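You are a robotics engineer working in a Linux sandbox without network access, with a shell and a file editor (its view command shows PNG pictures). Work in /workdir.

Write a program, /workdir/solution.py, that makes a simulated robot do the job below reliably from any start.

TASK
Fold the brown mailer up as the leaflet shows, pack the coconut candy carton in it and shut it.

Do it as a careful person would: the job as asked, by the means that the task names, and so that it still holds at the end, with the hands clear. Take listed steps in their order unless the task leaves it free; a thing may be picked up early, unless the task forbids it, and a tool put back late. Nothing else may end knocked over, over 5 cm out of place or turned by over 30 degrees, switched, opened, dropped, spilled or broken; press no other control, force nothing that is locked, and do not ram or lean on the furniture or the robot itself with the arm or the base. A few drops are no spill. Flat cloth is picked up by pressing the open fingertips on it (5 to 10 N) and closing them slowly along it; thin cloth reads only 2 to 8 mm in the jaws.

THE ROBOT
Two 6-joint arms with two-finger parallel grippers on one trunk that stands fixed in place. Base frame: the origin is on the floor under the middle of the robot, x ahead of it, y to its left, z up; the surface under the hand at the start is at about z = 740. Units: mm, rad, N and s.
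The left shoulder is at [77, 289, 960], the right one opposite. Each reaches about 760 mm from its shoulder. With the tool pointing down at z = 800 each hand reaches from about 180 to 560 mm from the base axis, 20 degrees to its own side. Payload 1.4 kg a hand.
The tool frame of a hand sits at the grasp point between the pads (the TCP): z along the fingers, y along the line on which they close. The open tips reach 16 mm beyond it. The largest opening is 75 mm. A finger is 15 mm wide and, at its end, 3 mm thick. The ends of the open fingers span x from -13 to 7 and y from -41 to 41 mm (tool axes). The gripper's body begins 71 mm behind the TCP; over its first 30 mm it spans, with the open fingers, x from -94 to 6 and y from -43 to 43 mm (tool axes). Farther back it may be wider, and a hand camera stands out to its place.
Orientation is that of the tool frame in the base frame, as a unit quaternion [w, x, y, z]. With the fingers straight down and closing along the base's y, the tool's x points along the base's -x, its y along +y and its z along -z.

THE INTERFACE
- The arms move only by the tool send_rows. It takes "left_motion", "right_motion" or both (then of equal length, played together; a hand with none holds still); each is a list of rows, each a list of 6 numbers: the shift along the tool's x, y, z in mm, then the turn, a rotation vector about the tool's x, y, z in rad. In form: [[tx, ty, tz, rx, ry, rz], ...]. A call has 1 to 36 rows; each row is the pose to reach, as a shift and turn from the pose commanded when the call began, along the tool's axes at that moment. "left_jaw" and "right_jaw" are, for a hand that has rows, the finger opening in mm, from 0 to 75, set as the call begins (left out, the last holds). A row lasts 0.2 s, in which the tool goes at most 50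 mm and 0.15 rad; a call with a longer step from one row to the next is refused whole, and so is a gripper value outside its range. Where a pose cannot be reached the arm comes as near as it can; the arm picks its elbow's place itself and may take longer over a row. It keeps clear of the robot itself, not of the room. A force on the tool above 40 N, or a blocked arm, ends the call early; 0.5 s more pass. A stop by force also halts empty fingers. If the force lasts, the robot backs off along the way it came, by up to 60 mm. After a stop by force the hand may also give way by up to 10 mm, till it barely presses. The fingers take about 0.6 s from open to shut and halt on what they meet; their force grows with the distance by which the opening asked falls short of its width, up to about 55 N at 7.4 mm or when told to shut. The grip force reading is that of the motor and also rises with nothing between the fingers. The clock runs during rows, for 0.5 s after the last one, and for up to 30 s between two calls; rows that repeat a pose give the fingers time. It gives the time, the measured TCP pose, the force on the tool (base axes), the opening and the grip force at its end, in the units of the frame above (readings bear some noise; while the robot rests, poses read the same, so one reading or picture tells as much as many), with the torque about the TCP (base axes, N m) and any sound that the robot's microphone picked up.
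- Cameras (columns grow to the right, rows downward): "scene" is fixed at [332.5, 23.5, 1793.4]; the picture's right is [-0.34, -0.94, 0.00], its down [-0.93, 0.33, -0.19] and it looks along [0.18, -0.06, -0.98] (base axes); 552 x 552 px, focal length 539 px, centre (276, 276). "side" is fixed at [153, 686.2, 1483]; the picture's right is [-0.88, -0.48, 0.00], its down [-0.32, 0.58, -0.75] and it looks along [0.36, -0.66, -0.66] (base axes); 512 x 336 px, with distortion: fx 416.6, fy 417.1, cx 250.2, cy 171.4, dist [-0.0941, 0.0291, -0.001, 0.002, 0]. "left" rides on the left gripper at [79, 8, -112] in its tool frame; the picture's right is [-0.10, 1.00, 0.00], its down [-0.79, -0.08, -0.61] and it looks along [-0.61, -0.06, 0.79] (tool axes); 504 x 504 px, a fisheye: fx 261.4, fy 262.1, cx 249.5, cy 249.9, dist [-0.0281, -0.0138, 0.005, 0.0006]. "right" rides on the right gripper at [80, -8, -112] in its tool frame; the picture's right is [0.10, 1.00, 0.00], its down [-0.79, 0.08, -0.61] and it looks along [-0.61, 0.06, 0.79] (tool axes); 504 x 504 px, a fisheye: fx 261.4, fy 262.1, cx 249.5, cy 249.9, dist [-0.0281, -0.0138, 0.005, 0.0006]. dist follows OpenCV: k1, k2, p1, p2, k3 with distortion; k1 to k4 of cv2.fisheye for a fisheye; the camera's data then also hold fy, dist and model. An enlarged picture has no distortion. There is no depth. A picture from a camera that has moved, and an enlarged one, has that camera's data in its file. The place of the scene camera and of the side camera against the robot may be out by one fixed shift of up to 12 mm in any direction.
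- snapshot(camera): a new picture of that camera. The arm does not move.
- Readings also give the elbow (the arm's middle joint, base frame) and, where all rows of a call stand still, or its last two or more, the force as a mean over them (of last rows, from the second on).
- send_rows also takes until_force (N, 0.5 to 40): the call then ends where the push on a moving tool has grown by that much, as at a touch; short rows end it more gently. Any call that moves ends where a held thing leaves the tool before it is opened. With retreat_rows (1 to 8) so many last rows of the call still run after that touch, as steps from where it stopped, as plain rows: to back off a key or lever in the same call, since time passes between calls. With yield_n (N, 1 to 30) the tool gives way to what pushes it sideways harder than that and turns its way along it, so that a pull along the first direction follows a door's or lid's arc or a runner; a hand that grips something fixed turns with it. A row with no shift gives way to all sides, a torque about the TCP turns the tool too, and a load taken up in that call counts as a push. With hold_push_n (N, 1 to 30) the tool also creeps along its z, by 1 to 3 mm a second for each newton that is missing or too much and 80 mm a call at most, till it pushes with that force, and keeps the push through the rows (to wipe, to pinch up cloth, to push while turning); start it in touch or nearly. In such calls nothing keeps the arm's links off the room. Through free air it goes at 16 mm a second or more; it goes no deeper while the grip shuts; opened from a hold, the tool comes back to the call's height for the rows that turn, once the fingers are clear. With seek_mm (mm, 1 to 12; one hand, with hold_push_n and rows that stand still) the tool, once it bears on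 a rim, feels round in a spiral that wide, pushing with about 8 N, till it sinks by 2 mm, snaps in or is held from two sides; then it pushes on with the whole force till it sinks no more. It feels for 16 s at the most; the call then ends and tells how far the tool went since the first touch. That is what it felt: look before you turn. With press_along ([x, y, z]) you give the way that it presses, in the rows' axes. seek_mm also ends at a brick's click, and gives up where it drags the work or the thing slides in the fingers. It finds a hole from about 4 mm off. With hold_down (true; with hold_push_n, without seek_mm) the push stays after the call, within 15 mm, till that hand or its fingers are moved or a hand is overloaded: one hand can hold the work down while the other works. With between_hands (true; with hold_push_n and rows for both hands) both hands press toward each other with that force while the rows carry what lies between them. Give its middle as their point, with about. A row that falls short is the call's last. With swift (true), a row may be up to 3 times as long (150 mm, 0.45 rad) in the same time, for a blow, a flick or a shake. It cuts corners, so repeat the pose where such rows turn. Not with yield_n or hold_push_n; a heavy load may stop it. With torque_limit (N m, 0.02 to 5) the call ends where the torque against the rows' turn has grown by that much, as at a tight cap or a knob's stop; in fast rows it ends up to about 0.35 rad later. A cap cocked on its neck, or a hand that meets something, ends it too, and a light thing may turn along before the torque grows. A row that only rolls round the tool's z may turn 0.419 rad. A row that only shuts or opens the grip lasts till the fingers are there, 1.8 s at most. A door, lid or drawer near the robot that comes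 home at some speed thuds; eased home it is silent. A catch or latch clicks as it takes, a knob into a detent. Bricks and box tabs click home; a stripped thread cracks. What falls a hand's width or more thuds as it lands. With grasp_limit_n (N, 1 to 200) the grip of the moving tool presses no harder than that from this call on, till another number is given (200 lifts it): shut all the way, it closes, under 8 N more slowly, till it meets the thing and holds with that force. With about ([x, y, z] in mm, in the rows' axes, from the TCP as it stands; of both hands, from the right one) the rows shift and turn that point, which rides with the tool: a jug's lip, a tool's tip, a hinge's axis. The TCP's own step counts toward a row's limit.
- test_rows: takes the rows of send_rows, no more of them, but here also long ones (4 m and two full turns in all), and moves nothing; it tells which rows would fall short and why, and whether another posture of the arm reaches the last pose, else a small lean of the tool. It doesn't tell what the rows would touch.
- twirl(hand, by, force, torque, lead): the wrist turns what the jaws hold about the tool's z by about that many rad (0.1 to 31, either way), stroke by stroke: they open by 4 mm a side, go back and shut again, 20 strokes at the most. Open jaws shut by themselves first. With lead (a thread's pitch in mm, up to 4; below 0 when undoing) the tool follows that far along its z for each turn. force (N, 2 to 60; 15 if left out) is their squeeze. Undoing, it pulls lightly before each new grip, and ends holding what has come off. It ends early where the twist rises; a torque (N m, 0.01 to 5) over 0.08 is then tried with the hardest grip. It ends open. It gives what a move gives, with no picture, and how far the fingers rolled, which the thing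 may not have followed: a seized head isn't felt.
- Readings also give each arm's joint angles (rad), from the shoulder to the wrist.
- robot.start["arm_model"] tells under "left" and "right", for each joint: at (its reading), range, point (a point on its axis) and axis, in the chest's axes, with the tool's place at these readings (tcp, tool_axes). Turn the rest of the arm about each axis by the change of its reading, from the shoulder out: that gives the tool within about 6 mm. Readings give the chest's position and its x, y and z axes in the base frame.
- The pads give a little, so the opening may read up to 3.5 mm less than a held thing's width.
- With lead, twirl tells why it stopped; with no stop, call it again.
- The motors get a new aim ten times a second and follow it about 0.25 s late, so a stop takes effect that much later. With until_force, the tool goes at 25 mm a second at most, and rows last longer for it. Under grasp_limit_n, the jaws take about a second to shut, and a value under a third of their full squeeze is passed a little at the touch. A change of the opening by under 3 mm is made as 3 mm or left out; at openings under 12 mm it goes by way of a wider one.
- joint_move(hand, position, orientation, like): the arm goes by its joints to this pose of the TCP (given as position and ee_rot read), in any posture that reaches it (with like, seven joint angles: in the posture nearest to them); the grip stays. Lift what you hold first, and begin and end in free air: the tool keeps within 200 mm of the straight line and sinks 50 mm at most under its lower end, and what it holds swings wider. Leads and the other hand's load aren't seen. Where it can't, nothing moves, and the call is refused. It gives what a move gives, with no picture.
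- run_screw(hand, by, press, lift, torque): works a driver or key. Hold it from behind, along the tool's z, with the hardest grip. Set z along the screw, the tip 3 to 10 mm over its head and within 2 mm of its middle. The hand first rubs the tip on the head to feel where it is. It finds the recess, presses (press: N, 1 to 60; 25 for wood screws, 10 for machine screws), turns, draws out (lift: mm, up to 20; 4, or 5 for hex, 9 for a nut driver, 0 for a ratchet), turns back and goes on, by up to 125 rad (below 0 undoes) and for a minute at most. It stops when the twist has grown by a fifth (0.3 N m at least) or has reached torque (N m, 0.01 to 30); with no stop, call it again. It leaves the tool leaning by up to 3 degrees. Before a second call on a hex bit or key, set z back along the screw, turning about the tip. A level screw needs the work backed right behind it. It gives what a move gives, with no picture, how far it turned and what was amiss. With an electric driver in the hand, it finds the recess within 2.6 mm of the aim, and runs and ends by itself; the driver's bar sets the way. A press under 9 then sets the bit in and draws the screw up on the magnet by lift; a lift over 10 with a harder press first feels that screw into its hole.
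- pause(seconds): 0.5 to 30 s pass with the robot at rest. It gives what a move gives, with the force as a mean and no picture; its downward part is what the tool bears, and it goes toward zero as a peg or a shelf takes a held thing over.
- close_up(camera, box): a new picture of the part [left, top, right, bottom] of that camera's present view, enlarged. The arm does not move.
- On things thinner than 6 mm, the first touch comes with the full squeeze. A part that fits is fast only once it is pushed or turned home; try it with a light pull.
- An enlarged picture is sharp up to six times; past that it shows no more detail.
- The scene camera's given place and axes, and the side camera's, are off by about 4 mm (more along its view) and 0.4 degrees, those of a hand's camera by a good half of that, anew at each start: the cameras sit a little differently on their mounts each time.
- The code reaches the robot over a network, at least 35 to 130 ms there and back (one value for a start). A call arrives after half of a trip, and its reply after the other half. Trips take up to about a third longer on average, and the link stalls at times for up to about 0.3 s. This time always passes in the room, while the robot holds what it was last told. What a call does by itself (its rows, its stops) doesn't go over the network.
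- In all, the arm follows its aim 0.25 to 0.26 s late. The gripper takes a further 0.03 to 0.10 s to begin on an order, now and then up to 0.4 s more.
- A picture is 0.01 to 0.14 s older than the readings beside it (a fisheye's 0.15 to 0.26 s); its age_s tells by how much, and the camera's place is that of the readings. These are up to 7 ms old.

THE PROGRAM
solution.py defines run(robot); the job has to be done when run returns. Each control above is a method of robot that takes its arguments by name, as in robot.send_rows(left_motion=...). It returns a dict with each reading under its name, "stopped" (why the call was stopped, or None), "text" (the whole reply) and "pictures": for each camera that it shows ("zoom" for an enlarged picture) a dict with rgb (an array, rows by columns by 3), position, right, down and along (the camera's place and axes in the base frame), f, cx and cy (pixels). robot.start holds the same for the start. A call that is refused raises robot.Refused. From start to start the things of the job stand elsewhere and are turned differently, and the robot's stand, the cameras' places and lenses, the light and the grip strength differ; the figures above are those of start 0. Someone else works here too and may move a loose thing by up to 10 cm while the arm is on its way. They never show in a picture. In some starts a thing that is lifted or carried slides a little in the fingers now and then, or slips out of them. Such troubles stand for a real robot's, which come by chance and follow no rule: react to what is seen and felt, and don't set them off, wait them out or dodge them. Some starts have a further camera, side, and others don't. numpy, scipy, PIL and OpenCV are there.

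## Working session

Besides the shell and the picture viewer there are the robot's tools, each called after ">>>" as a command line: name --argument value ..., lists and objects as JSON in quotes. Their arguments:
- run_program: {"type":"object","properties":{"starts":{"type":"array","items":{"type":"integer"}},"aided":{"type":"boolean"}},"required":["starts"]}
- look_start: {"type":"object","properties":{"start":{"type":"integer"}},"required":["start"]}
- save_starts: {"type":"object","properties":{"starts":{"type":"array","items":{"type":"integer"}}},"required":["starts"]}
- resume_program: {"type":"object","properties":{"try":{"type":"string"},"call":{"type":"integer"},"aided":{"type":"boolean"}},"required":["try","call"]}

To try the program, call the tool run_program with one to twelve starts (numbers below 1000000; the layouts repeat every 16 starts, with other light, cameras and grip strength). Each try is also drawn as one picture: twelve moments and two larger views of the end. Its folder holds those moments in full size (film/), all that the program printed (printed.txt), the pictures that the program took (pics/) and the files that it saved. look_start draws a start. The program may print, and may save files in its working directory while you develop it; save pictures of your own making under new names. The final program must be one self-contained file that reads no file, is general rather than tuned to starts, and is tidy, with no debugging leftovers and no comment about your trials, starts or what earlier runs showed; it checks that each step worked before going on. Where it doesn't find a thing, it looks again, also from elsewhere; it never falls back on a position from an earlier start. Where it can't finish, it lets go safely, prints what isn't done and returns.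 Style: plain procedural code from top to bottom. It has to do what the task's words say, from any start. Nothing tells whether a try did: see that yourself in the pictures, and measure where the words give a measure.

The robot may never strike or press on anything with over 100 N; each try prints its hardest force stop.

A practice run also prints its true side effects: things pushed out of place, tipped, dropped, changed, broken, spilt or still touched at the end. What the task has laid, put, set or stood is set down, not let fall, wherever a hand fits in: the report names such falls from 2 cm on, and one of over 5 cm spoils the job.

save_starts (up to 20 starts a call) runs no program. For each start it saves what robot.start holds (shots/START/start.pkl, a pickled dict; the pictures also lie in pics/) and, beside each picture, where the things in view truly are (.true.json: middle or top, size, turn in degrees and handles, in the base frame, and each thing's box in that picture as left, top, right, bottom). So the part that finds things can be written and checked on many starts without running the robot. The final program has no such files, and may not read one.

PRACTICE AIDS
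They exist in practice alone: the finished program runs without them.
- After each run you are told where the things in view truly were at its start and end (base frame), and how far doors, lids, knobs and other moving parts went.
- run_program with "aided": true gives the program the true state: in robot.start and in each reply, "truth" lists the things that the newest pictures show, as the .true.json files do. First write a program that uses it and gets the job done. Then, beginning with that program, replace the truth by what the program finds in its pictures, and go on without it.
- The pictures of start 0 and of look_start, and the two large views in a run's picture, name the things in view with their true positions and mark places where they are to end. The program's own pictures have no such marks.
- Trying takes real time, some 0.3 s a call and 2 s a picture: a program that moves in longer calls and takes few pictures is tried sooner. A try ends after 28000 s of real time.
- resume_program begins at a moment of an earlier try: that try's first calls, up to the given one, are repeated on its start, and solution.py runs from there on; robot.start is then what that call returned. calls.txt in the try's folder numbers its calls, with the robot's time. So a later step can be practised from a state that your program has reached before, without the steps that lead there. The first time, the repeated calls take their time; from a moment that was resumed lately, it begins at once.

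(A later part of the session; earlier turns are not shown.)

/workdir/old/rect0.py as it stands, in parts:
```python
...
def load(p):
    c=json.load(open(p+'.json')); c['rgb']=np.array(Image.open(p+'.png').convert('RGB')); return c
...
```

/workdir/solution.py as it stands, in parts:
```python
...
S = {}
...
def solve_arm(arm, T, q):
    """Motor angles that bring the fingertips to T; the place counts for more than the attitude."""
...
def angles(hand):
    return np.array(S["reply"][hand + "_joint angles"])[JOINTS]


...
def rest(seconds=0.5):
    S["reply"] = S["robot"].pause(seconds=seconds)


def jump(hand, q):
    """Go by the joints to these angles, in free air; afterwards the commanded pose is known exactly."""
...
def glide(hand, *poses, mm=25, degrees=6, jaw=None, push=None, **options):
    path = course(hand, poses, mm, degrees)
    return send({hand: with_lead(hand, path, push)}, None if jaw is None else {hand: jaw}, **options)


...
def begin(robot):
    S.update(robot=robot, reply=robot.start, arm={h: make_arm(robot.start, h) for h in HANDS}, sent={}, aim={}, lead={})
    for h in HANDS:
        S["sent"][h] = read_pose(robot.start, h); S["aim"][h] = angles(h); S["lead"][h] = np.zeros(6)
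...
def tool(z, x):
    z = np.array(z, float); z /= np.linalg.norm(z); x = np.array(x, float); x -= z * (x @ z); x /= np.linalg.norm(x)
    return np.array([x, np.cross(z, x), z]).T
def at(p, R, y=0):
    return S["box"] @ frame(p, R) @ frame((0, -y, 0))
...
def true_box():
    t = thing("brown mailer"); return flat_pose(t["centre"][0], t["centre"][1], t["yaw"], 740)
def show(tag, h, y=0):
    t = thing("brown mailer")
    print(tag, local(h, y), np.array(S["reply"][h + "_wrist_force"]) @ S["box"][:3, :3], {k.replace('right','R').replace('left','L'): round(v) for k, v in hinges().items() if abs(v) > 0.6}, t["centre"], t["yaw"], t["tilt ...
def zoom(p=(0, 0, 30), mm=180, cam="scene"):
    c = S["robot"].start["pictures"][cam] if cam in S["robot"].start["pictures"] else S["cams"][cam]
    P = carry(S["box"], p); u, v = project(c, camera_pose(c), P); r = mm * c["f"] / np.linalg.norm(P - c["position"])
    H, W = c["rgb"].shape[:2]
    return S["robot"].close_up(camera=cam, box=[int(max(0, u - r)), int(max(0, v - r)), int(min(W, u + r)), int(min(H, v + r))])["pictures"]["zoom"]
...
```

```bash
cd /workdir; cat src/30_see.py src/40_calib.py src/90_dev.py exp.py dev.py cal5.py
```

```text
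# ---------------------------------------------------------------- pictures

def camera_pose(picture):
    axes = np.array([picture["right"], picture["down"], picture["along"]]).T
    return frame(picture["position"], Rotation.from_matrix(axes).as_matrix())


def project(picture, T, points):
    """Pixels (column, row) of points, for a camera at pose T."""
    d = (points - T[:3, 3]) @ T[:3, :3]
    if picture.get("model") == "fisheye":
        r = np.hypot(d[..., 0], d[..., 1]) + 1e-9
        a, k = np.arctan2(r, d[..., 2]), picture["dist"]
        s = a * (1 + a ** 2 * (k[0] + a ** 2 * (k[1] + a ** 2 * (k[2] + a ** 2 * k[3])))) / r
        x, y = d[..., 0] * s, d[..., 1] * s
    else:
        z = np.maximum(d[..., 2], 1e-3)
        x, y = d[..., 0] / z, d[..., 1] / z
        if picture.get("model") == "radial":
            k1, k2, p1, p2, k3 = picture["dist"]
            r2 = np.minimum(x * x + y * y, 2.0)
            s = 1 + r2 * (k1 + r2 * (k2 + r2 * k3))
            x, y = x * s + 2 * p1 * x * y + p2 * (r2 + 2 * x * x), y * s + p1 * (r2 + 2 * y * y) + 2 * p2 * x * y
    return np.stack([picture["cx"] + picture["f"] * x, picture["cy"] + picture.get("fy", picture["f"]) * y], -1) - 0.5


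def sample(image, pixels):
    return ndimage.map_coordinates(image, [pixels[..., 1], pixels[..., 0]], order=1, mode="nearest")


def redness(picture):
    """Above zero on brown board, below on the green table."""
    rgb = cv2.GaussianBlur(picture["rgb"].astype(np.float32), (0, 0), 0.6)
    return (rgb[..., 0] - rgb[..., 1]) / (rgb.sum(-1) + 30)


def find_edges(picture, red, T, points, outward, reach):
    """Search across projected edges for the step from board to table. Gives where found, the normals, and which."""
    pixels = project(picture, T, points)
    way = project(picture, T, points + np.cross([0, 0, 1], outward)) - pixels
    normal = np.stack([way[:, 1], -way[:, 0]], 1) / (np.linalg.norm(way, axis=1)[:, None] + 1e-9)
    normal *= np.sign(np.sum(normal * (project(picture, T, points + outward) - pixels), 1))[:, None]
    steps = np.arange(-reach - 3, reach + 3.01, 0.5)
    v = sample(red, pixels[:, None] + normal[:, None] * steps[None, :, None])
    drop = v[:, 2:-6] - v[:, 6:-2]
    best = np.where((v[:, :-8] > 0.02) & (v[:, 8:] < -0.03), drop, 0)
    i, k = np.arange(len(v)), best.argmax(1)
    inside = ((pixels > 3) & (pixels < np.array(red.shape[::-1]) - 4)).all(1)
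    found = (best[i, k] > 0.05) & inside & (k > 0) & (k < best.shape[1] - 1)
    k = np.clip(k, 1, best.shape[1] - 2)
    a, b, c = drop[i, k - 1], drop[i, k], drop[i, k + 1]
    at = steps[4:-4][k] + 0.5 * np.clip(0.5 * (a - c) / np.minimum(a - 2 * b + c, -1e-9), -1, 1)
    return pixels + normal * (at[:, None] - 0.33), normal, found


def nudged(T, x):
    return frame(T[:3, 3] + x[:3], turn(x[3:] / 200) @ T[:3, :3])


def fit_camera(picture, T, reaches):
    """The camera's pose in the frame of the flat blank, from a guess T, and how firmly the picture fixes it."""
    flat, ways = along_edges(OUTLINE, 4)
    outward = np.c_[ways[:, 1], -ways[:, 0], np.zeros(len(ways))]
    points = np.c_[flat, np.full(len(flat), BOARD / 2)] + 0.45 * outward
    red, x = redness(picture), np.zeros(6)
    for reach in reaches:
        seen, normal, found = find_edges(picture, red, nudged(T, x), points, outward, reach)

        def misses(v):
            across = np.sum((project(picture, nudged(T, v), points[found]) - seen[found]) * normal[found], 1)
            return np.r_[across, v * (0.1 if reach > 10 else 0.005)]

        fit = least_squares(misses, x, loss="cauchy", f_scale=max(0.5, reach / 5))
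        x = fit.x
    good = int(np.sum(np.abs(fit.fun[:-6]) < 0.7))
    if good < 50 or good < 0.75 * found.sum():
        return None
    spread = 0.6 ** 2 * np.linalg.inv(fit.jac.T @ fit.jac) + np.diag([0.35, 0.35, 0.35, 0.3, 0.3, 0.3]) ** 2
    return nudged(T, x), np.linalg.cholesky(np.linalg.inv(spread)).T


FINGERTIPS = np.array([[5.0, -39, 0], [5.0, 39, 0]])


def find_fingertips(pictures, camera):
    """The pixels of the open fingers' tips, which stand dark against whatever the hand has looked at."""
    bright = np.max([cv2.GaussianBlur(p["rgb"].max(-1).astype(np.float32), (0, 0), 0.5) for p in pictures], 0)
    out = []
    for u, v in project(pictures[0], camera, FINGERTIPS):
        du, dv = np.meshgrid(np.arange(-12, 12, 0.25), np.arange(-12, 14, 0.25))
        patch = sample(bright, np.stack([u + du, v + dv], -1))
        dark = patch < (np.percentile(patch, 3) + np.median(patch[:12])) / 2
        top = int(np.argmax(dark.sum(1) >= 6))
        out.append((u + du[top:top + 8][dark[top:top + 8]].mean(), v + dv[top, 0]))
    return np.array(out)


# ---------------------------------------------------------------- calibration of the arms

ERRORS = np.r_[np.full(6, np.radians(2.0)), np.radians([0.1, 0.15, 0.3]), 3, 3, 3, np.radians([0.7, 0.7, 0.3]),
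               3, 2, 3, np.radians([0.5, 0.5, 1.0]), 2, 2, 2, np.radians([0.25, 0.25, 0.25])]
PLAY = np.radians(0.14)


def with_errors(arm, x):
    """The arm as it would be with these errors of its joints, its foot, its hand and its camera's mount."""
    e, foot = x * ERRORS, frame(arm["point"][0])
    return dict(arm, offset=e[:6], sag=e[6:9], foot=foot @ frame(e[9:12], turn(e[12:15])) @ inverse(foot),
                tip=arm["tip"] @ frame(e[15:18], turn(e[18:21])), camera=arm["camera"] @ frame(e[21:24], turn(e[24:27])))


def calibrate(views, tips, blank):
    """Fit both arms' errors and the blank's pose to the hand cameras' views of the flat blank."""
    plain = {h: make_arm(S["robot"].start, h) for h in HANDS}
    n = len(ERRORS)

    def blank_at(x):
        return blank @ flat_pose(x[-4], x[-3], x[-2] / 4, x[-1] / 10)

    def misses_of(hand, x):
        own = x[:n] if hand == "left" else x[n:2 * n]
        arm, B, out = with_errors(plain[hand], own), inverse(blank_at(x)), [own]
        for q, came, T, weight in views[hand]:
            C = B @ tip_pose(arm, q - PLAY * came) @ arm["camera"]
            out.append(weight @ np.r_[C[:3, 3] - T[:3, 3], 200 * unturn(C[:3, :3] @ T[:3, :3].T)])
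        picture, pixels = tips[hand]
        out.append((project(picture, arm["camera"], FINGERTIPS) - pixels).ravel() / 0.5)
        return np.concatenate(out)

    fit = least_squares(lambda x: np.concatenate([misses_of(h, x) for h in HANDS] + [x[-4:] / 15]),
                        np.zeros(2 * n + 4), loss="soft_l1", f_scale=2.5, max_nfev=15)
    for i, hand in enumerate(HANDS):
        S["arm"][hand] = with_errors(plain[hand], fit.x[i * n:(i + 1) * n])
    S["fit"] = fit
    return blank_at(fit.x)


import pickle
np.set_printoptions(suppress=True, precision=1, linewidth=170)
def begin(robot):
    S.update(robot=robot, reply=robot.start, arm={h: make_arm(robot.start, h) for h in HANDS}, sent={}, aim={}, lead={})
    for h in HANDS:
        S["sent"][h] = read_pose(robot.start, h); S["aim"][h] = angles(h); S["lead"][h] = np.zeros(6)
def down(yaw=0, pitch=0, roll=0):
    return about("z", yaw) @ about("y", -pitch) @ about("x", roll) @ np.diag([-1., 1, -1])
def hinges():
    return {t['name'][13:]: t['now'] for t in S["reply"].get('truth', []) if 'now' in t}
def thing(name):
    return [t for t in S["reply"].get('truth', []) if t['name'] == name][0]
def tool(z, x):
    z = np.array(z, float); z /= np.linalg.norm(z); x = np.array(x, float); x -= z * (x @ z); x /= np.linalg.norm(x)
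    return np.array([x, np.cross(z, x), z]).T
def at(p, R, y=0):
    return S["box"] @ frame(p, R) @ frame((0, -y, 0))
def local(h, y=0):
    return (inverse(S["box"]) @ tip(h) @ frame((0, y, 0)))[:3, 3]
def true_box():
    t = thing("brown mailer"); return flat_pose(t["centre"][0], t["centre"][1], t["yaw"], 740)
def show(tag, h, y=0):
    t = thing("brown mailer")
    print(tag, local(h, y), np.array(S["reply"][h + "_wrist_force"]) @ S["box"][:3, :3], {k.replace('right','R').replace('left','L'): round(v) for k, v in hinges().items() if abs(v) > 0.6}, t["centre"], t["yaw"], t["tilt"] or "", [l for l in S["reply"]["text"].split("\n") if "sound" in l or "click" in l] or "")
def zoom(p=(0, 0, 30), mm=180, cam="scene"):
    c = S["robot"].start["pictures"][cam] if cam in S["robot"].start["pictures"] else S["cams"][cam]
    P = carry(S["box"], p); u, v = project(c, camera_pose(c), P); r = mm * c["f"] / np.linalg.norm(P - c["position"])
    H, W = c["rgb"].shape[:2]
    return S["robot"].close_up(camera=cam, box=[int(max(0, u - r)), int(max(0, v - r)), int(min(W, u + r)), int(min(H, v + r))])["pictures"]["zoom"]
def run(robot):
    begin(robot); S['arm']=pickle.load(open('/workdir/arm11.pkl','rb')); S['box']=true_box()
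    RL=tool((.45,.25,-1),(-1,-1,0))
    jump('left',solve_arm(S['arm']['left'],at((-60,25,80),RL),angles('left'))[0])
    t=np.radians(40); R=tool((-.2,np.sin(t),-np.cos(t)),(1,0,0))
    jump('right',solve_arm(S['arm']['right'],at((50,-140,60),R),angles('right'))[0]); print(np.degrees(angles('right')))
    glide('left',at((-60,25,15),RL),jaw=0); show('above','left')
    glide('left',at((-60,25,3),RL),mm=5,push=np.array([0,0,-4.])); rest(); show('hold','left')
    glide('right',at((50,-130,-12),R),jaw=0); rest(); show('below','right')
    def arc(a,r): return at((50,-59-r*np.cos(np.radians(a)),1.5+r*np.sin(np.radians(a))),R)
    glide('right',at((50,-110,-10),R),mm=8); show('under','right')
    glide('right',*[arc(a,r) for a,r in ((0,48),(15,46),(30,45))],mm=8); show('30','right')
    last=30
    for top in (45,70,90,110,130,150):
        glide('right',*[arc(a,45) for a in np.arange(last,top+1,5)],mm=8); rest(); show(f'top {top}','right')
        if top==130: zoom((0,-30,30),130,'side')
        last=max(0,top-60)
        glide('right',*[arc(a,45) for a in np.arange(top,last-1,-10)],mm=8); show(' back','right')
        rest(3); show(' 3s','right')
    rest(10);show(' 13s','right');rest(30);show(' 43s','right')
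import glob,json,pickle
from PIL import Image
for _f in sorted(glob.glob('/workdir/src/*.py')): exec(compile(open(_f).read(),_f,'exec'))
def start(i): return pickle.load(open(f'/workdir/shots/{i}/start.pkl','rb'))
def loadpic(p):
    c=json.load(open(p+'.json')); c['rgb']=np.array(Image.open(p+'.png').convert('RGB'))
    for k in ('position','right','down','along'): c[k]=np.array(c[k])
    return c
def sheet(ims,n,path='/workdir/v/a.png',size=None):
    if size: ims=[cv2.resize(i,(size,size*i.shape[0]//i.shape[1]),interpolation=cv2.INTER_AREA) for i in ims]
    h=max(i.shape[0] for i in ims);w=max(i.shape[1] for i in ims)
    W=np.zeros((h*((len(ims)+n-1)//n),w*n,3),np.uint8)
    for k,i in enumerate(ims): W[k//n*h:k//n*h+i.shape[0],k%n*w:k%n*w+i.shape[1]]=i
    Image.fromarray(W).save(path)
from dev import *
import time,types
st=start(11);L=pickle.load(open('runs/006_start11/cal.pkl','rb'))
B=flat_pose(443,19,-85,740)
S.update(robot=types.SimpleNamespace(start=st),arm={})
views={};tips={}
t=time.time()
for h in HANDS:
    views[h]=[];prev=None;pics=[]
    for l in L:
        if l['h']!=h: continue
        c=l['pic'];f=fit_camera(c,inverse(B)@camera_pose(c),(30,20,12,6,3,3));pics.append(c)
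        if f: views[h].append((l['q'],np.zeros(6) if prev is None else np.clip((l['q']-prev)/0.02,-1,1),*f))
        prev=l['q']
    A=make_arm(st,h);tips[h]=(c,find_fingertips(pics,A['camera']));print(len(views[h]),tips[h][1]-project(c,A['camera'],FINGERTIPS))
print(time.time()-t)
B2=calibrate(views,tips,B);print(time.time()-t,B2[:3,3],yaw_of(B2),np.sqrt((S['fit'].fun**2).mean()));print(S['fit'].x[:54].reshape(2,-1))
pickle.dump(S['arm'],open('arm11.pkl','wb'))
full=dict(S['arm'])
for sub in (slice(0,8),slice(8,16),slice(0,12)):
    B3=calibrate({h:views[h][sub] for h in HANDS},tips,B)
    for h in HANDS:
        e=np.array([(inverse(B3)@tip_pose(S['arm'][h],v[0]))[:3,3]-(inverse(B2)@tip_pose(full[h],v[0]))[:3,3] for v in views[h]]);print(sub,h,np.sqrt((e**2).mean(0)),abs(e).max(0),B3[:3,3])
for h in HANDS: full[h]['foot']=B@inverse(B2)@full[h]['foot']
pickle.dump(full,open('arm11.pkl','wb'))
```

```bash
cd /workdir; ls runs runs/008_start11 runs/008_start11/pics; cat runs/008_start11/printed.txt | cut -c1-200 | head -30
```

```text
runs:
002_start0
003_start4
004_start11
005_start11
006_start11
007_start11
008_start11

runs/008_start11:
calls.txt
film
film.png
pics
printed.txt
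solution.py

runs/008_start11/pics:
000_left.json
000_left.png
000_right.json
000_right.png
000_scene.json
000_scene.png
000_side.json
000_side.png
037_zoom.json
037_zoom.png
[ 63.1  15.7 141.1  -6.6 112.7 -39.5]
above [-63.3  18.8  12. ] [ 0.4 -0.5  1.7] {} [443.0, 19.0, 741.0] -85.0  
hold [-63.1  18.6   2.1] [-0.2 -0.2  9.1] {} [443.0, 19.0, 741.0] -85.0  
below [  45.3 -128.5  -11.9] [ 1.6 -2.6  3.4] {} [443.0, 19.0, 741.0] -85.0  
under [  49.5 -111.3  -11.2] [ 2.6 -4.1  2.5] {} [443.0, 18.0, 741.0] -84.0  
30 [ 46.2 -97.5  24.3] [ 0.2 -0.5 -3.7] {} [448.0, 17.0, 741.0] -82.0  
top 45 [ 48.1 -90.3  33.6] [-0.6 -0.6 -3.7] {} [448.0, 17.0, 741.0] -82.0  
 back [  52.  -105.1    3.9] [-0.1  2.2  2.9] {} [448.0, 17.0, 741.0] -82.0  
 3s [  51.3 -104.2    4. ] [0.7 0.5 3. ] {} [448.0, 17.0, 741.0] -82.0  
top 70 [ 49.3 -75.   41.5] [-0.1 -1.6 -3.3] {} [448.0, 17.0, 741.0] -82.0  
 back [  52.7 -104.5    7. ] [-0.1  1.7  2. ] {} [448.0, 17.0, 741.0] -82.0  
 3s [  49.8 -104.6    7.7] [-0.2  1.2  3.4] {} [448.0, 17.0, 741.0] -82.0  
top 90 [ 47.5 -59.3  48. ] [ 3.6 -3.3  0.7] {} [448.0, 17.0, 741.0] -82.0  
 back [ 50.6 -98.7  22.3] [0.2 0.8 3. ] {} [448.0, 17.0, 741.0] -82.0  
 3s [ 50.6 -98.8  22.2] [-0.5  1.2  2.6] {} [448.0, 17.0, 741.0] -82.0  
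top 110 [ 46.6 -41.6  46.5] [ 1.7 -2.7  1.9] {} [448.0, 17.0, 741.0] -82.0  
 back [ 52.5 -88.7  34.4] [-0.5  2.2  2.1] {} [448.0, 17.0, 741.0] -82.0  
 3s [ 51.7 -88.3  35. ] [-0.5  1.5  2.7] {} [448.0, 17.0, 741.0] -82.0  
top 130 [ 48.9 -30.1  36.1] [ 2.4 -4.3  2.3] {} [448.0, 17.0, 741.0] -82.0  
 back [ 49.8 -74.9  43.4] [-3.   2.6 -1.9] {} [448.0, 17.0, 741.0] -82.0  
 3s [ 50.6 -74.9  43.4] [-2.9  4.4 -2.6] {} [448.0, 17.0, 741.0] -82.0  
top 150 [ 48.8 -20.7  24.9] [ 3.1 -3.9  2.9] {} [448.0, 17.0, 741.0] -82.0  
 back [ 47.9 -57.4  47.7] [-1.8  4.2 -2.5] {} [448.0, 17.0, 741.0] -82.0  
 3s [ 49.  -57.8  47.3] [-1.3  2.9 -3. ] {} [448.0, 17.0, 741.0] -82.0  
 13s [ 48.4 -58.4  48.3] [-1.5  2.3 -3.5] {} [448.0, 17.0, 741.0] -82.0  
 43s [ 49.7 -59.8  48. ] [-1.4  2.5 -2.6] {} [448.0, 16.0, 741.0] -82.0  
```

View /workdir/start0/pics/000_scene.png

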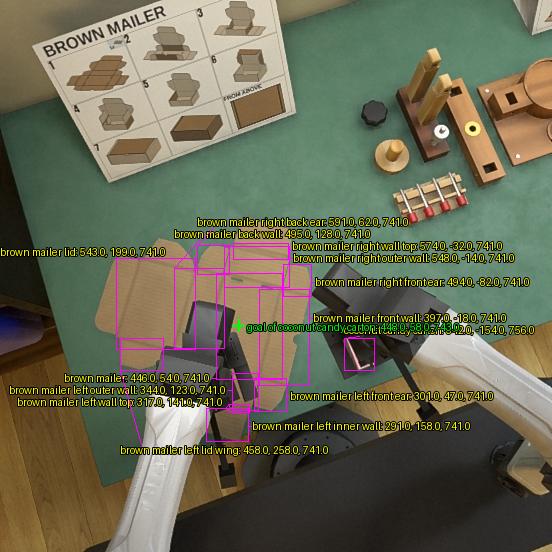

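```bash
cd /workdir; ls v old runs/002_start0/pics runs/003_start4/pics | head -120; cat shots/11/pics/*scene.true.json 2>/dev/null | head -c 5000; ls shots/11
```

```text
old:
cal1.py
cal2.py
rect0.py

runs/002_start0/pics:
000_left.json
000_left.png
000_right.json
000_right.png
000_scene.json
000_scene.png
000_side.json
000_side.png
001_zoom.json
001_zoom.png
002_zoom.json
002_zoom.png
003_zoom.json
003_zoom.png
004_zoom.json
004_zoom.png
005_zoom.json
005_zoom.png
006_zoom.json
006_zoom.png
007_zoom.json
007_zoom.png
008_zoom.json
008_zoom.png
009_zoom.json
009_zoom.png
010_zoom.json
010_zoom.png
011_zoom.json
011_zoom.png

runs/003_start4/pics:
000_left.json
000_left.png
000_right.json
000_right.png
000_scene.json
000_scene.png
000_side.json
000_side.png
001_zoom.json
001_zoom.png
002_zoom.json
002_zoom.png
003_zoom.json
003_zoom.png
004_zoom.json
004_zoom.png
005_zoom.json
005_zoom.png
009_left.json
009_left.png

v:
D.pkl
a.png
leaf.png
rect.png
scenes0.png
scenes1.png
{"time_s": 0.0, "things": [{"name": "brown mailer", "centre": [443.0, 19.0, 741.0], "size": [186.0, 118.0, 3.0], "yaw": -85.0, "tilt": 0, "foot_top_z": [740.0, 743.0], "box": [119, 258, 253, 358]}, {"name": "coconut candy carton", "centre": [644.0, -161.0, 756.0], "size": [110.0, 52.0, 32.0], "yaw": 1.0, "tilt": 0, "foot_top_z": [740.0, 772.0], "box": [313, 228, 373, 302]}, {"name": "brown mailer inside", "top": [447.0, 19.0, 743.0], "size": [142.0, 91.0], "yaw": -85.0}, {"name": "brown mailer right front ear", "centre": [367.0, -105.0, 741.0], "handles": [[372.0, -125.0, 741.0]], "moves": "turns", "axis": [-1.0, -0.09, 0.0], "pivot": [362.0, -79.0, 741.0], "now": -0.0, "shut_open": [90.0, 0.0]}, {"name": "brown mailer left front ear", "centre": [346.0, 126.0, 741.0], "handles": [[348.0, 147.0, 741.0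]], "moves": "turns", "axis": [1.0, 0.09, 0.0], "pivot": [346.0, 100.0, 741.0], "now": -0.0, "shut_open": [90.0, 0.0], "box": [80, 309, 120, 351]}, {"name": "brown mailer right wall top", "centre": [456.0, -136.0, 741.0], "moves": "turns", "axis": [-1.0, -0.09, 0.0], "pivot": [456.0, -132.0, 741.0], "now": 0.0, "shut_open": [90.0, 0.0], "box": [254, 323, 288, 387]}, {"name": "brown mailer right inner wall", "centre": [459.0, -167.0, 741.0], "handles": [[461.0, -188.0, 741.0]], "moves": "turns", "axis": [-1.0, -0.09, 0.0], "pivot": [457.0, -139.0, 741.0], "now": 0.0, "shut_open": [90.0, 0.0], "box": [257, 325, 318, 401]}, {"name": "brown mailer left outer wall", "centre": [432.0, 141.0, 741.0], "moves": "turns", "axis": [1.0, 0.09, 0.0], "pivot": [434.0, 111.0, 741.0], "now": -0.0, "shut_open": [90.0, 0.0], "box": [88, 242, 154, 320]}, {"name": "brown mailer right outer wall", "centre": [454.0, -103.0, 741.0], "moves": "turns", "axis": [-1.0, -0.09, 0.0], "pivot": [451.0, -74.0, 741.0], "now": -0.0, "shut_open": [90.0, 0.0], "box": [243, 306, 286, 388]}, {"name": "brown mailer left wall top", "centre": [429.0, 173.0, 741.0], "moves": "turns", "axis": [1.0, 0.09, 0.0], "pivot": [429.0, 169.0, 741.0], "now": 0.0, "shut_open": [90.0, 0.0], "box": [86, 243, 123, 303]}, {"name": "brown mailer left inner wall", "centre": [426.0, 204.0, 741.0], "handles": [[424.0, 225.0, 741.0]], "moves": "turns", "axis": [1.0, 0.09, 0.0], "pivot": [428.0, 176.0, 741.0], "now": 0.0, "shut_open": [90.0, 0.0], "box": [66, 231, 120, 301]}, {"name": "brown mailer front wall", "centre": [355.0, 11.0, 741.0], "moves": "turns", "axis": [-0.09, 1.0, 0.0], "pivot": [384.0, 13.0, 741.0], "now": -0.0, "shut_open": [90.0, 0.0], "box": [103, 321, 194, 392]}, {"name": "brown mailer left back ear", "centre": [519.0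, 142.0, 741.0], "handles": [[513.0, 162.0, 741.0]], "moves": "turns", "axis": [1.0, 0.09, 0.0], "pivot": [523.0, 116.0, 741.0], "now": 0.0, "shut_open": [90.0, 0.0], "box": [130, 224, 172, 257]}, {"name": "brown mailer right back ear", "centre": [539.0, -89.0, 741.0], "handles": [[537.0, -110.0, 741.0]], "moves": "turns", "axis": [-1.0, -0.09, 0.0], "pivot": [539.0, -63.0, 741.0], "now": 0.0, "shut_open": [90.0, 0.0], "box": [252, 276, 292, 317]}, {"name": "brown mailer back wall", "centre": [530.0, 26.0, 741.0], "moves": "turns", "axis": [0.09, -1.0, 0.0], "pivot": [501.0, 24.0, 741.0], "now": -0.0, "shut_open": [90.0, 0.0], "box": [156, 229, 268, 305]}, {"name": "brown mailer left lid wing", "centre": [608.0, 137.0, 741.0], "handles": [[619.0, 158.0, 741.0]], "moves": "turns", "axis": [1.0, 0.09, 0.0], "pivot": [607.0, 116.0, 741.0], "now": 0.0, "shut_open": [90.0, 0.0], "box": [166, 175, 206, 230]}]}pics
start.pkl
```

View /workdir/runs/008_start11/film.png

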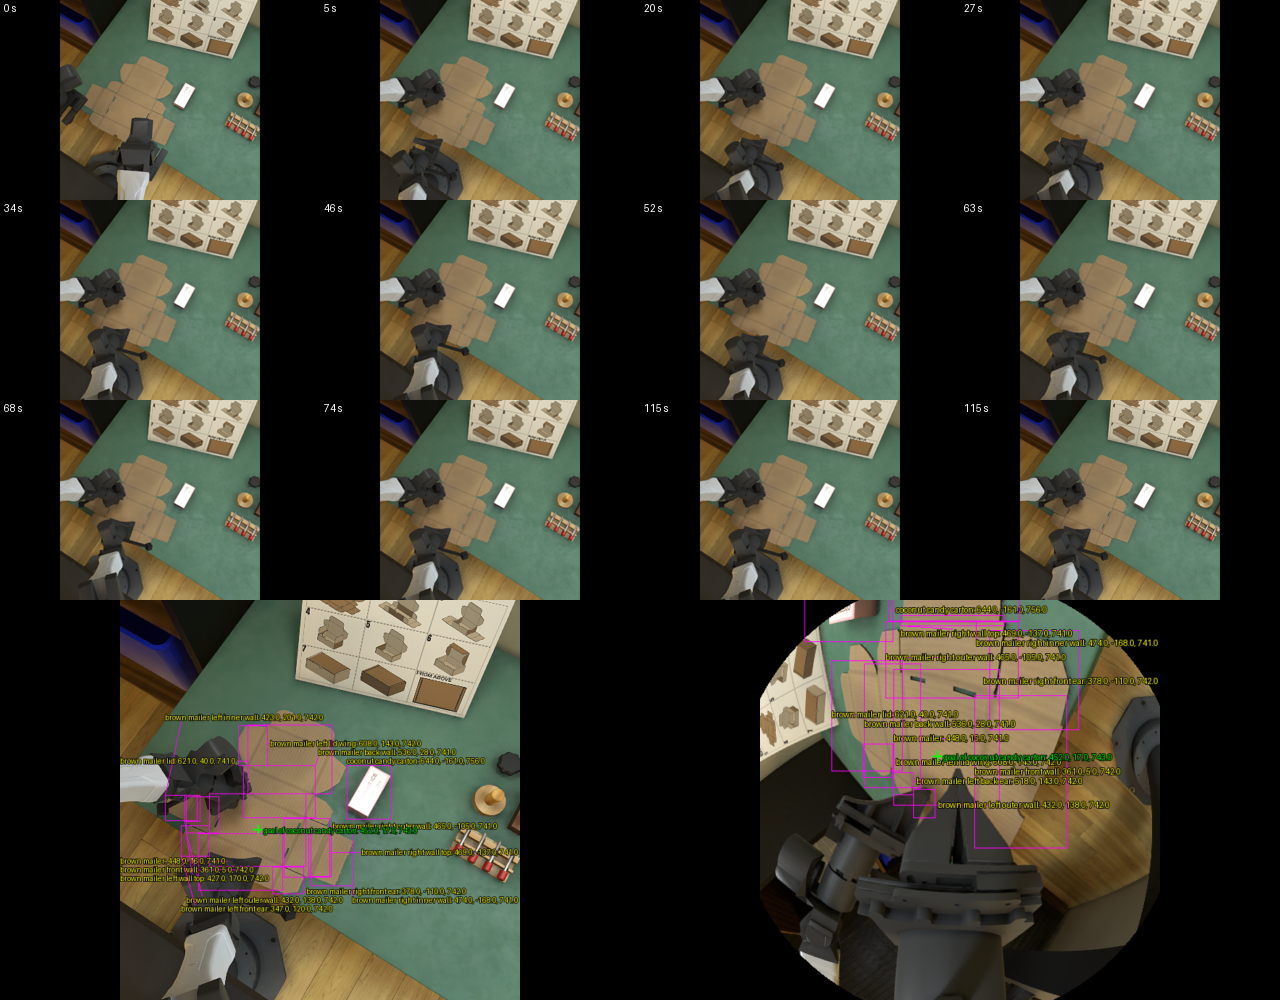

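View /workdir/v/leaf.png

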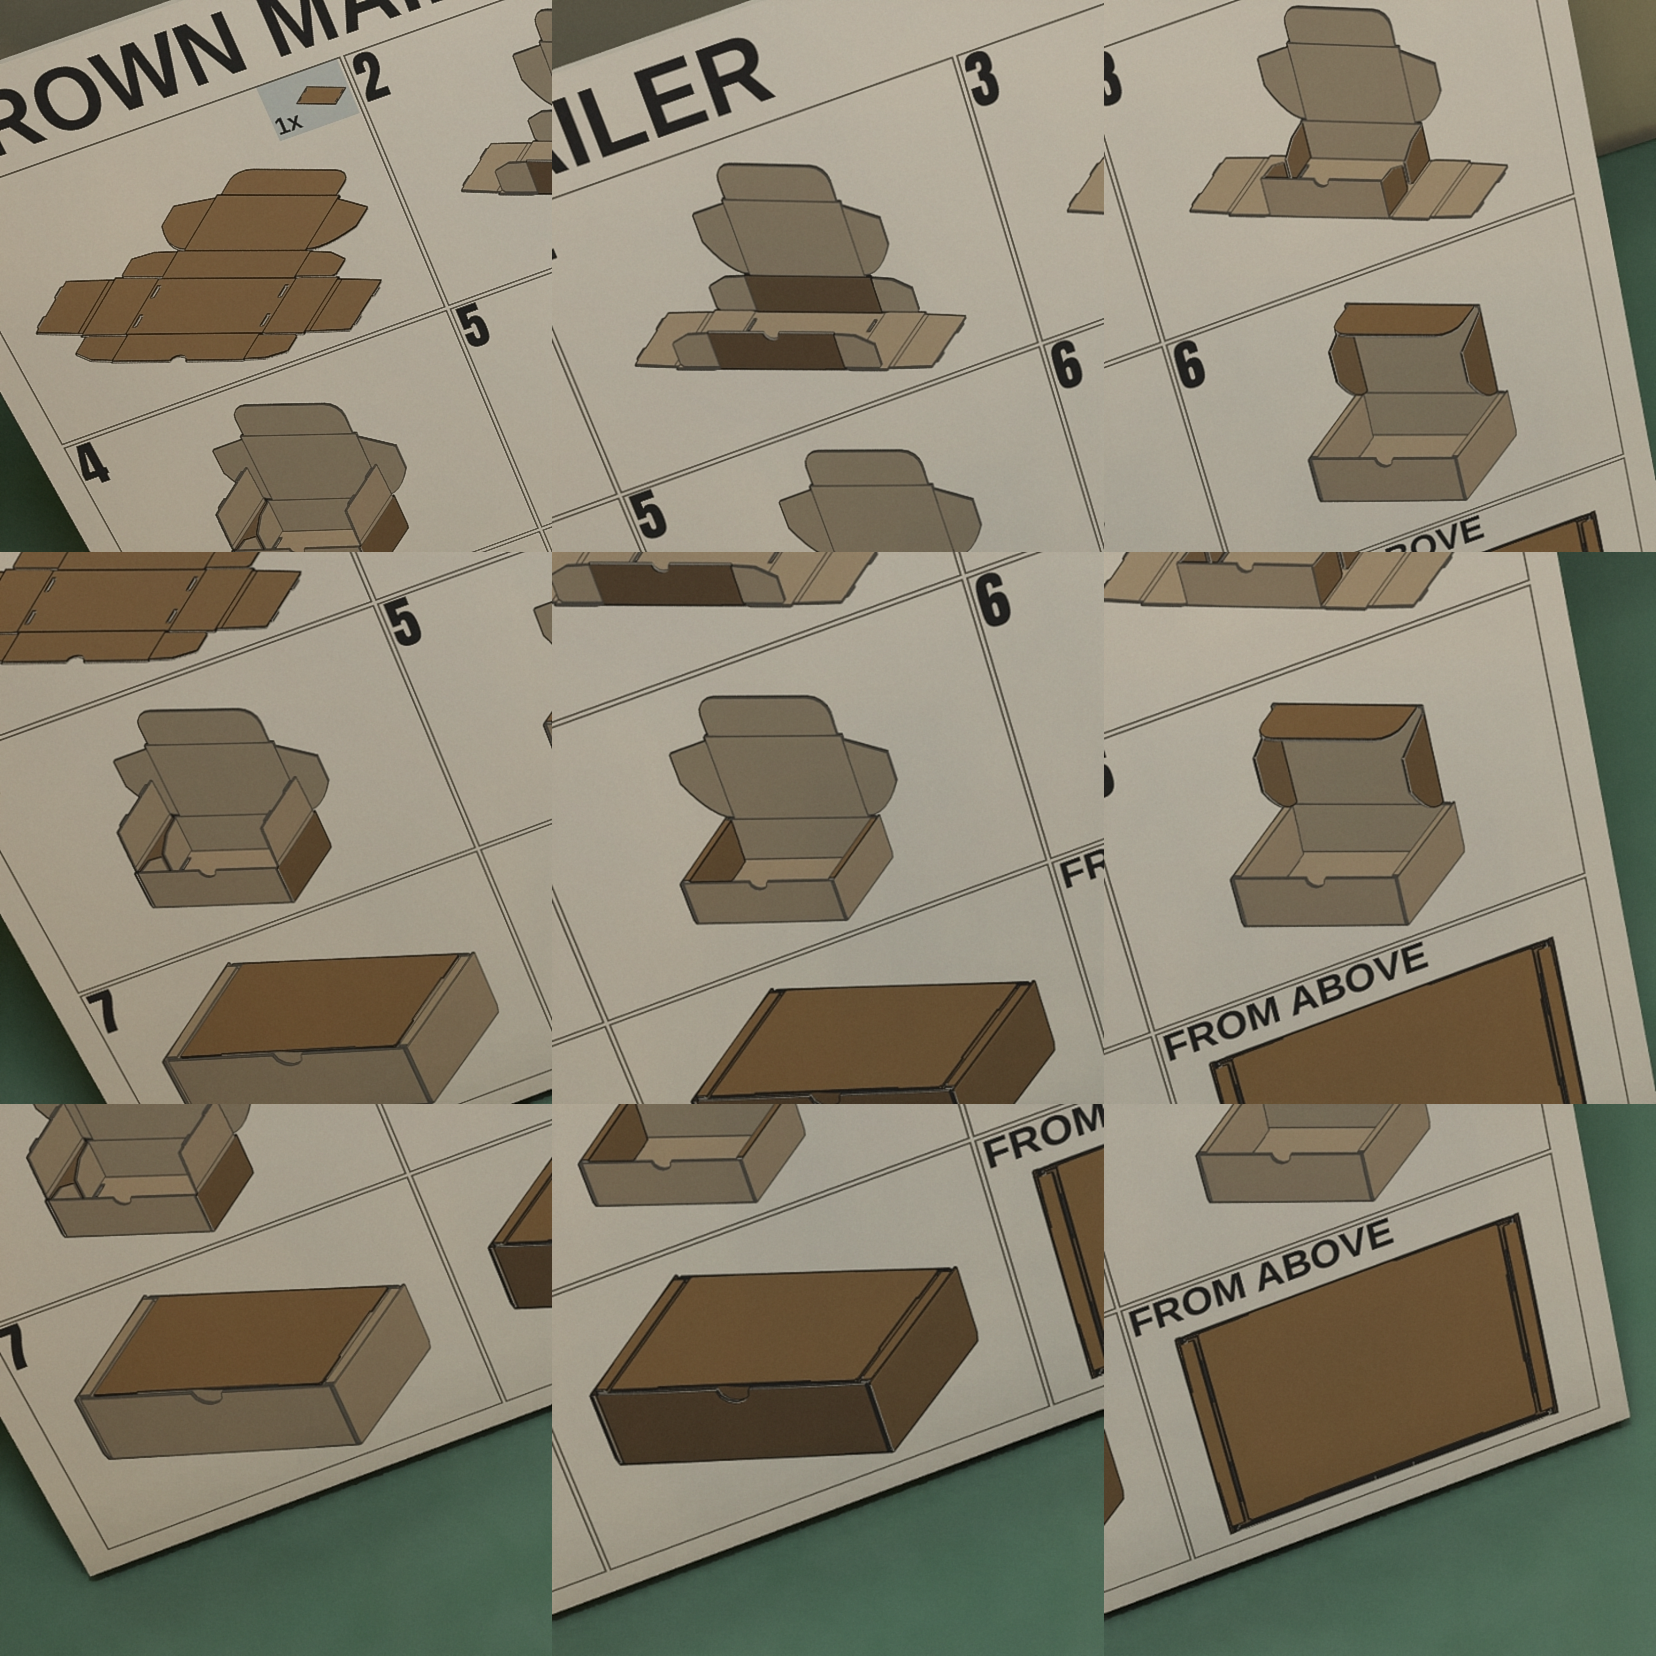

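View /workdir/v/rect.png

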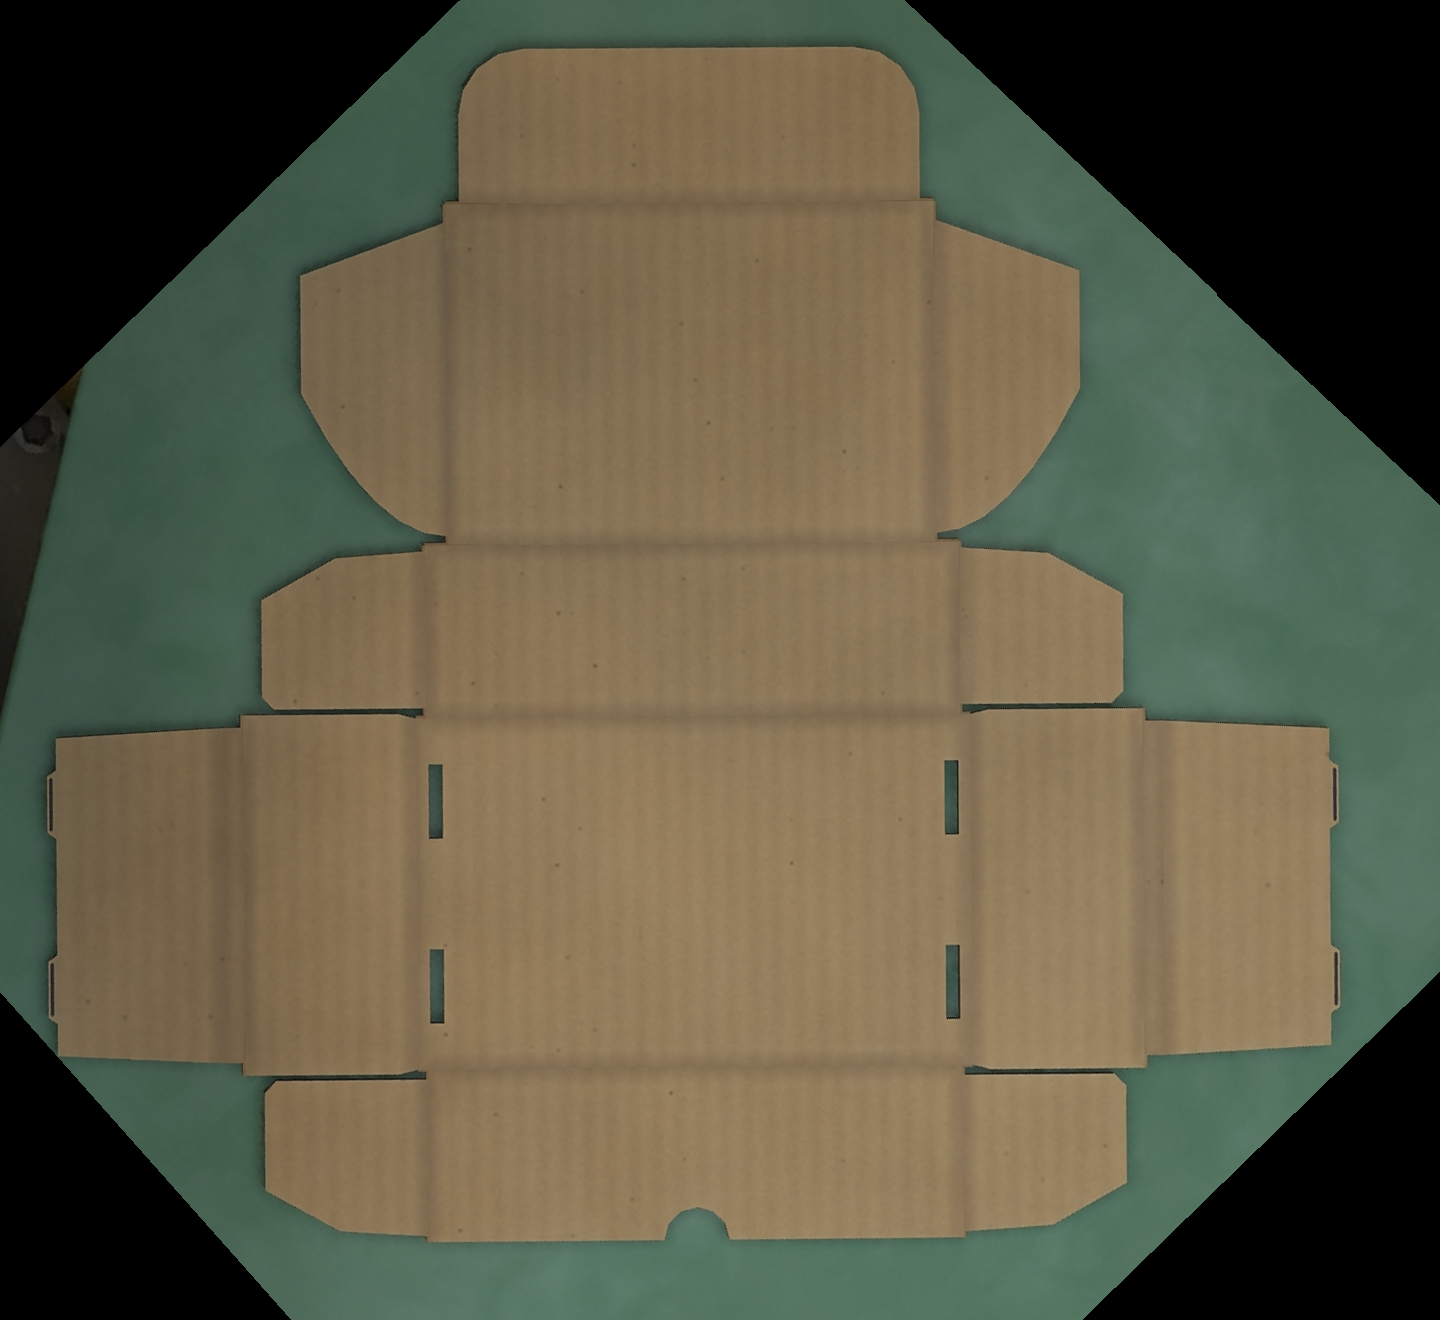

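```bash
cd /workdir; cat > exp.py <<'E'
def run(robot):
    begin(robot); S['arm']=pickle.load(open('/workdir/arm11.pkl','rb')); S['box']=true_box()
    RL=tool((.45,.25,-1),(-1,-1,0))
    jump('left',solve_arm(S['arm']['left'],at((-40,25,80),RL),angles('left'))[0])
    t=np.radians(58); R=tool((-.3,np.sin(t),-np.cos(t)),(1,0,0))
    jump('right',solve_arm(S['arm']['right'],at((40,-150,40),R),angles('right'))[0]); print(np.degrees(angles('right')))
    glide('left',at((-40,25,15),RL),jaw=0); show('above','left')
    glide('left',at((-40,25,3),RL),mm=5,push=np.array([0,0,-8.])); rest(); show('hold','left')
    glide('right',at((40,-135,-22),R),jaw=0); rest(); show('below','right')
    def arc(a,r): return at((40,-59-r*np.cos(np.radians(a)),1.5+r*np.sin(np.radians(a))),R)
    glide('right',at((40,-98,-22),R),mm=8); rest(); show('under','right'); zoom((30,-90,0),70,'side')
    for z in (-15,-8,0,8):
        glide('right',at((40,-98,z),R),mm=4); rest(); show(f'z {z}','right')
    zoom((30,-90,0),70,'side')
    glide('right',*[arc(a,r) for a,r in ((15,40),(30,40))],mm=8); show('30','right')
    last=30
    for top in (45,70,90,110,130,150):
        glide('right',*[arc(a,40) for a in np.arange(last,top+1,5)],mm=8); rest(); show(f'top {top}','right')
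        if top==90: zoom((0,-30,30),130,'side')
        last=max(0,top-70)
        glide('right',*[arc(a,40) for a in np.arange(top,last-1,-10)],mm=8); show(' back','right')
        rest(3); show(' 3s','right')
    rest(10);show(' 13s','right');rest(30);show(' 43s','right')
E
cat src/*.py exp.py > solution.py
```

```text
(no output)
```

>>> run_program --starts '[11]' --aided true

```text
start 11: the program crashed; ended at 1 s after 2 calls; force stops 0; side effects: none; picture: runs/009_start11/film.png
truly, at the start (base frame, mm): brown mailer middle [443.0, 19.0, 741.0], turned -85.0 degrees; coconut candy carton middle [644.0, -161.0, 756.0], turned 1.0 degrees; brown mailer inside top [447.0, 19.0, 743.0], turned -85.0 degrees; brown mailer right front ear middle [367.0, -105.0, 741.0], turned to -0.0 degrees (shut 90.0, open 0.0); brown mailer left front ear middle [346.0, 126.0, 741.0], turned to -0.0 degrees (shut 90.0, open 0.0); brown mailer right wall top middle [456.0, -136.0, 741.0], turned to 0.0 degrees (shut 90.0, open 0.0); brown mailer right inner wall middle [459.0, -167.0, 741.0], turned to 0.0 degrees (shut 90.0, open 0.0); brown mailer left outer wall middle [432.0, 141.0, 741.0], turned to -0.0 degrees (shut 90.0, open 0.0); brown mailer right outer wall middle [454.0, -103.0, 741.0], turned to -0.0 degrees (shut 90.0, open 0.0); brown mailer left wall top middle [429.0, 173.0, 741.0], turned to 0.0 degrees (shut 90.0, open 0.0); brown mailer left inner wall middle [426.0, 204.0, 741.0], turned to 0.0 degrees (shut 90.0, open 0.0); brown mailer front wall middle [355.0, 11.0, 741.0], turned to -0.0 degrees (shut 90.0, open 0.0); brown mailer left back ear middle [519.0, 142.0, 741.0], turned to 0.0 degrees (shut 90.0, open 0.0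); brown mailer right back ear middle [539.0, -89.0, 741.0], turned to 0.0 degrees (shut 90.0, open 0.0); brown mailer back wall middle [530.0, 26.0, 741.0], turned to -0.0 degrees (shut 90.0, open 0.0); brown mailer left lid wing middle [608.0, 137.0, 741.0], turned to 0.0 degrees (shut 90.0, open 0.0)
truly, at the end (base frame, mm): brown mailer middle [443.0, 19.0, 741.0], turned -85.0 degrees; coconut candy carton middle [644.0, -161.0, 756.0], turned 1.0 degrees; brown mailer inside top [447.0, 19.0, 743.0], turned -85.0 degrees; brown mailer left outer wall middle [432.0, 141.0, 741.0], turned to -0.0 degrees (shut 90.0, open 0.0); brown mailer back wall middle [530.0, 26.0, 741.0], turned to -0.0 degrees (shut 90.0, open 0.0); brown mailer left back ear middle [519.0, 142.0, 741.0], turned to 0.0 degrees (shut 90.0, open 0.0); brown mailer left wall top middle [429.0, 173.0, 741.0], turned to 0.0 degrees (shut 90.0, open 0.0); brown mailer front wall middle [355.0, 11.0, 741.0], turned to -0.0 degrees (shut 90.0, open 0.0); brown mailer left front ear middle [346.0, 126.0, 741.0], turned to -0.0 degrees (shut 90.0, open 0.0); brown mailer left inner wall middle [426.0, 204.0, 741.0], turned to 0.0 degrees (shut 90.0, open 0.0); brown mailer lid middle [616.0, 34.0, 741.0], turned to -0.0 degrees (shut 90.0, open 0.0); brown mailer left lid wing middle [608.0, 137.0, 741.0], turned to 0.0 degrees (shut 90.0, open 0.0); brown mailer right outer wall middle [454.0, -103.0, 741.0], turned to -0.0 degrees (shut 90.0, open 0.0); brown mailer right back ear middle [539.0, -89.0, 741.0], turned to 0.0 degrees (shut 90.0, open 0.0); brown mailer right front ear middle [367.0, -105.0, 741.0], turned to -0.0 degrees (shut 90.0, open 0.0); brown mailer right wall top middle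 [456.0, -136.0, 741.0], turned to 0.0 degrees (shut 90.0, open 0.0)
truly, parts that move: brown mailer right front ear turns from 90 (shut) to 0 (open) degrees: -0 at the start, -0 to -0 on the way, -0 at the end; brown mailer left front ear turns from 90 (shut) to 0 (open) degrees: -0 at the start, -0 to -0 on the way, -0 at the end; brown mailer right wall top turns from 90 (shut) to 0 (open) degrees: 0 at the start, 0 to 0 on the way, 0 at the end; brown mailer right inner wall turns from 90 (shut) to 0 (open) degrees: 0 at the start, 0 to 0 on the way, 0 at the end; brown mailer left outer wall turns from 90 (shut) to 0 (open) degrees: -0 at the start, -0 to -0 on the way, -0 at the end; brown mailer right outer wall turns from 90 (shut) to 0 (open) degrees: -0 at the start, -0 to -0 on the way, -0 at the end; brown mailer left wall top turns from 90 (shut) to 0 (open) degrees: 0 at the start, 0 to 0 on the way, 0 at the end; brown mailer left inner wall turns from 90 (shut) to 0 (open) degrees: 0 at the start, 0 to 0 on the way, 0 at the end
Traceback (most recent call last):
  File "solution.py", line 449, in run
    jump('right',solve_arm(S['arm']['right'],at((40,-150,40),R),angles('right'))[0]); print(np.degrees(angles('right')))
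    ~~~~^^^^^^^^^^^^^^^^^^^^^^^^^^^^^^^^^^^^^^^^^^^^^^^^^^^^^^^^^^^^^^^^^^^^^^^^^^^^
  File "solution.py", line 176, in jump
    S["reply"] = S["robot"].joint_move(hand=hand, position=[float(v) for v in T[:3, 3]],
                 ~~~~~~~~~~~~~~~~~~~~~^^^^^^^^^^^^^^^^^^^^^^^^^^^^^^^^^^^^^^^^^^^^^^^^^^
Refused: it found no way there; nothing moved
```

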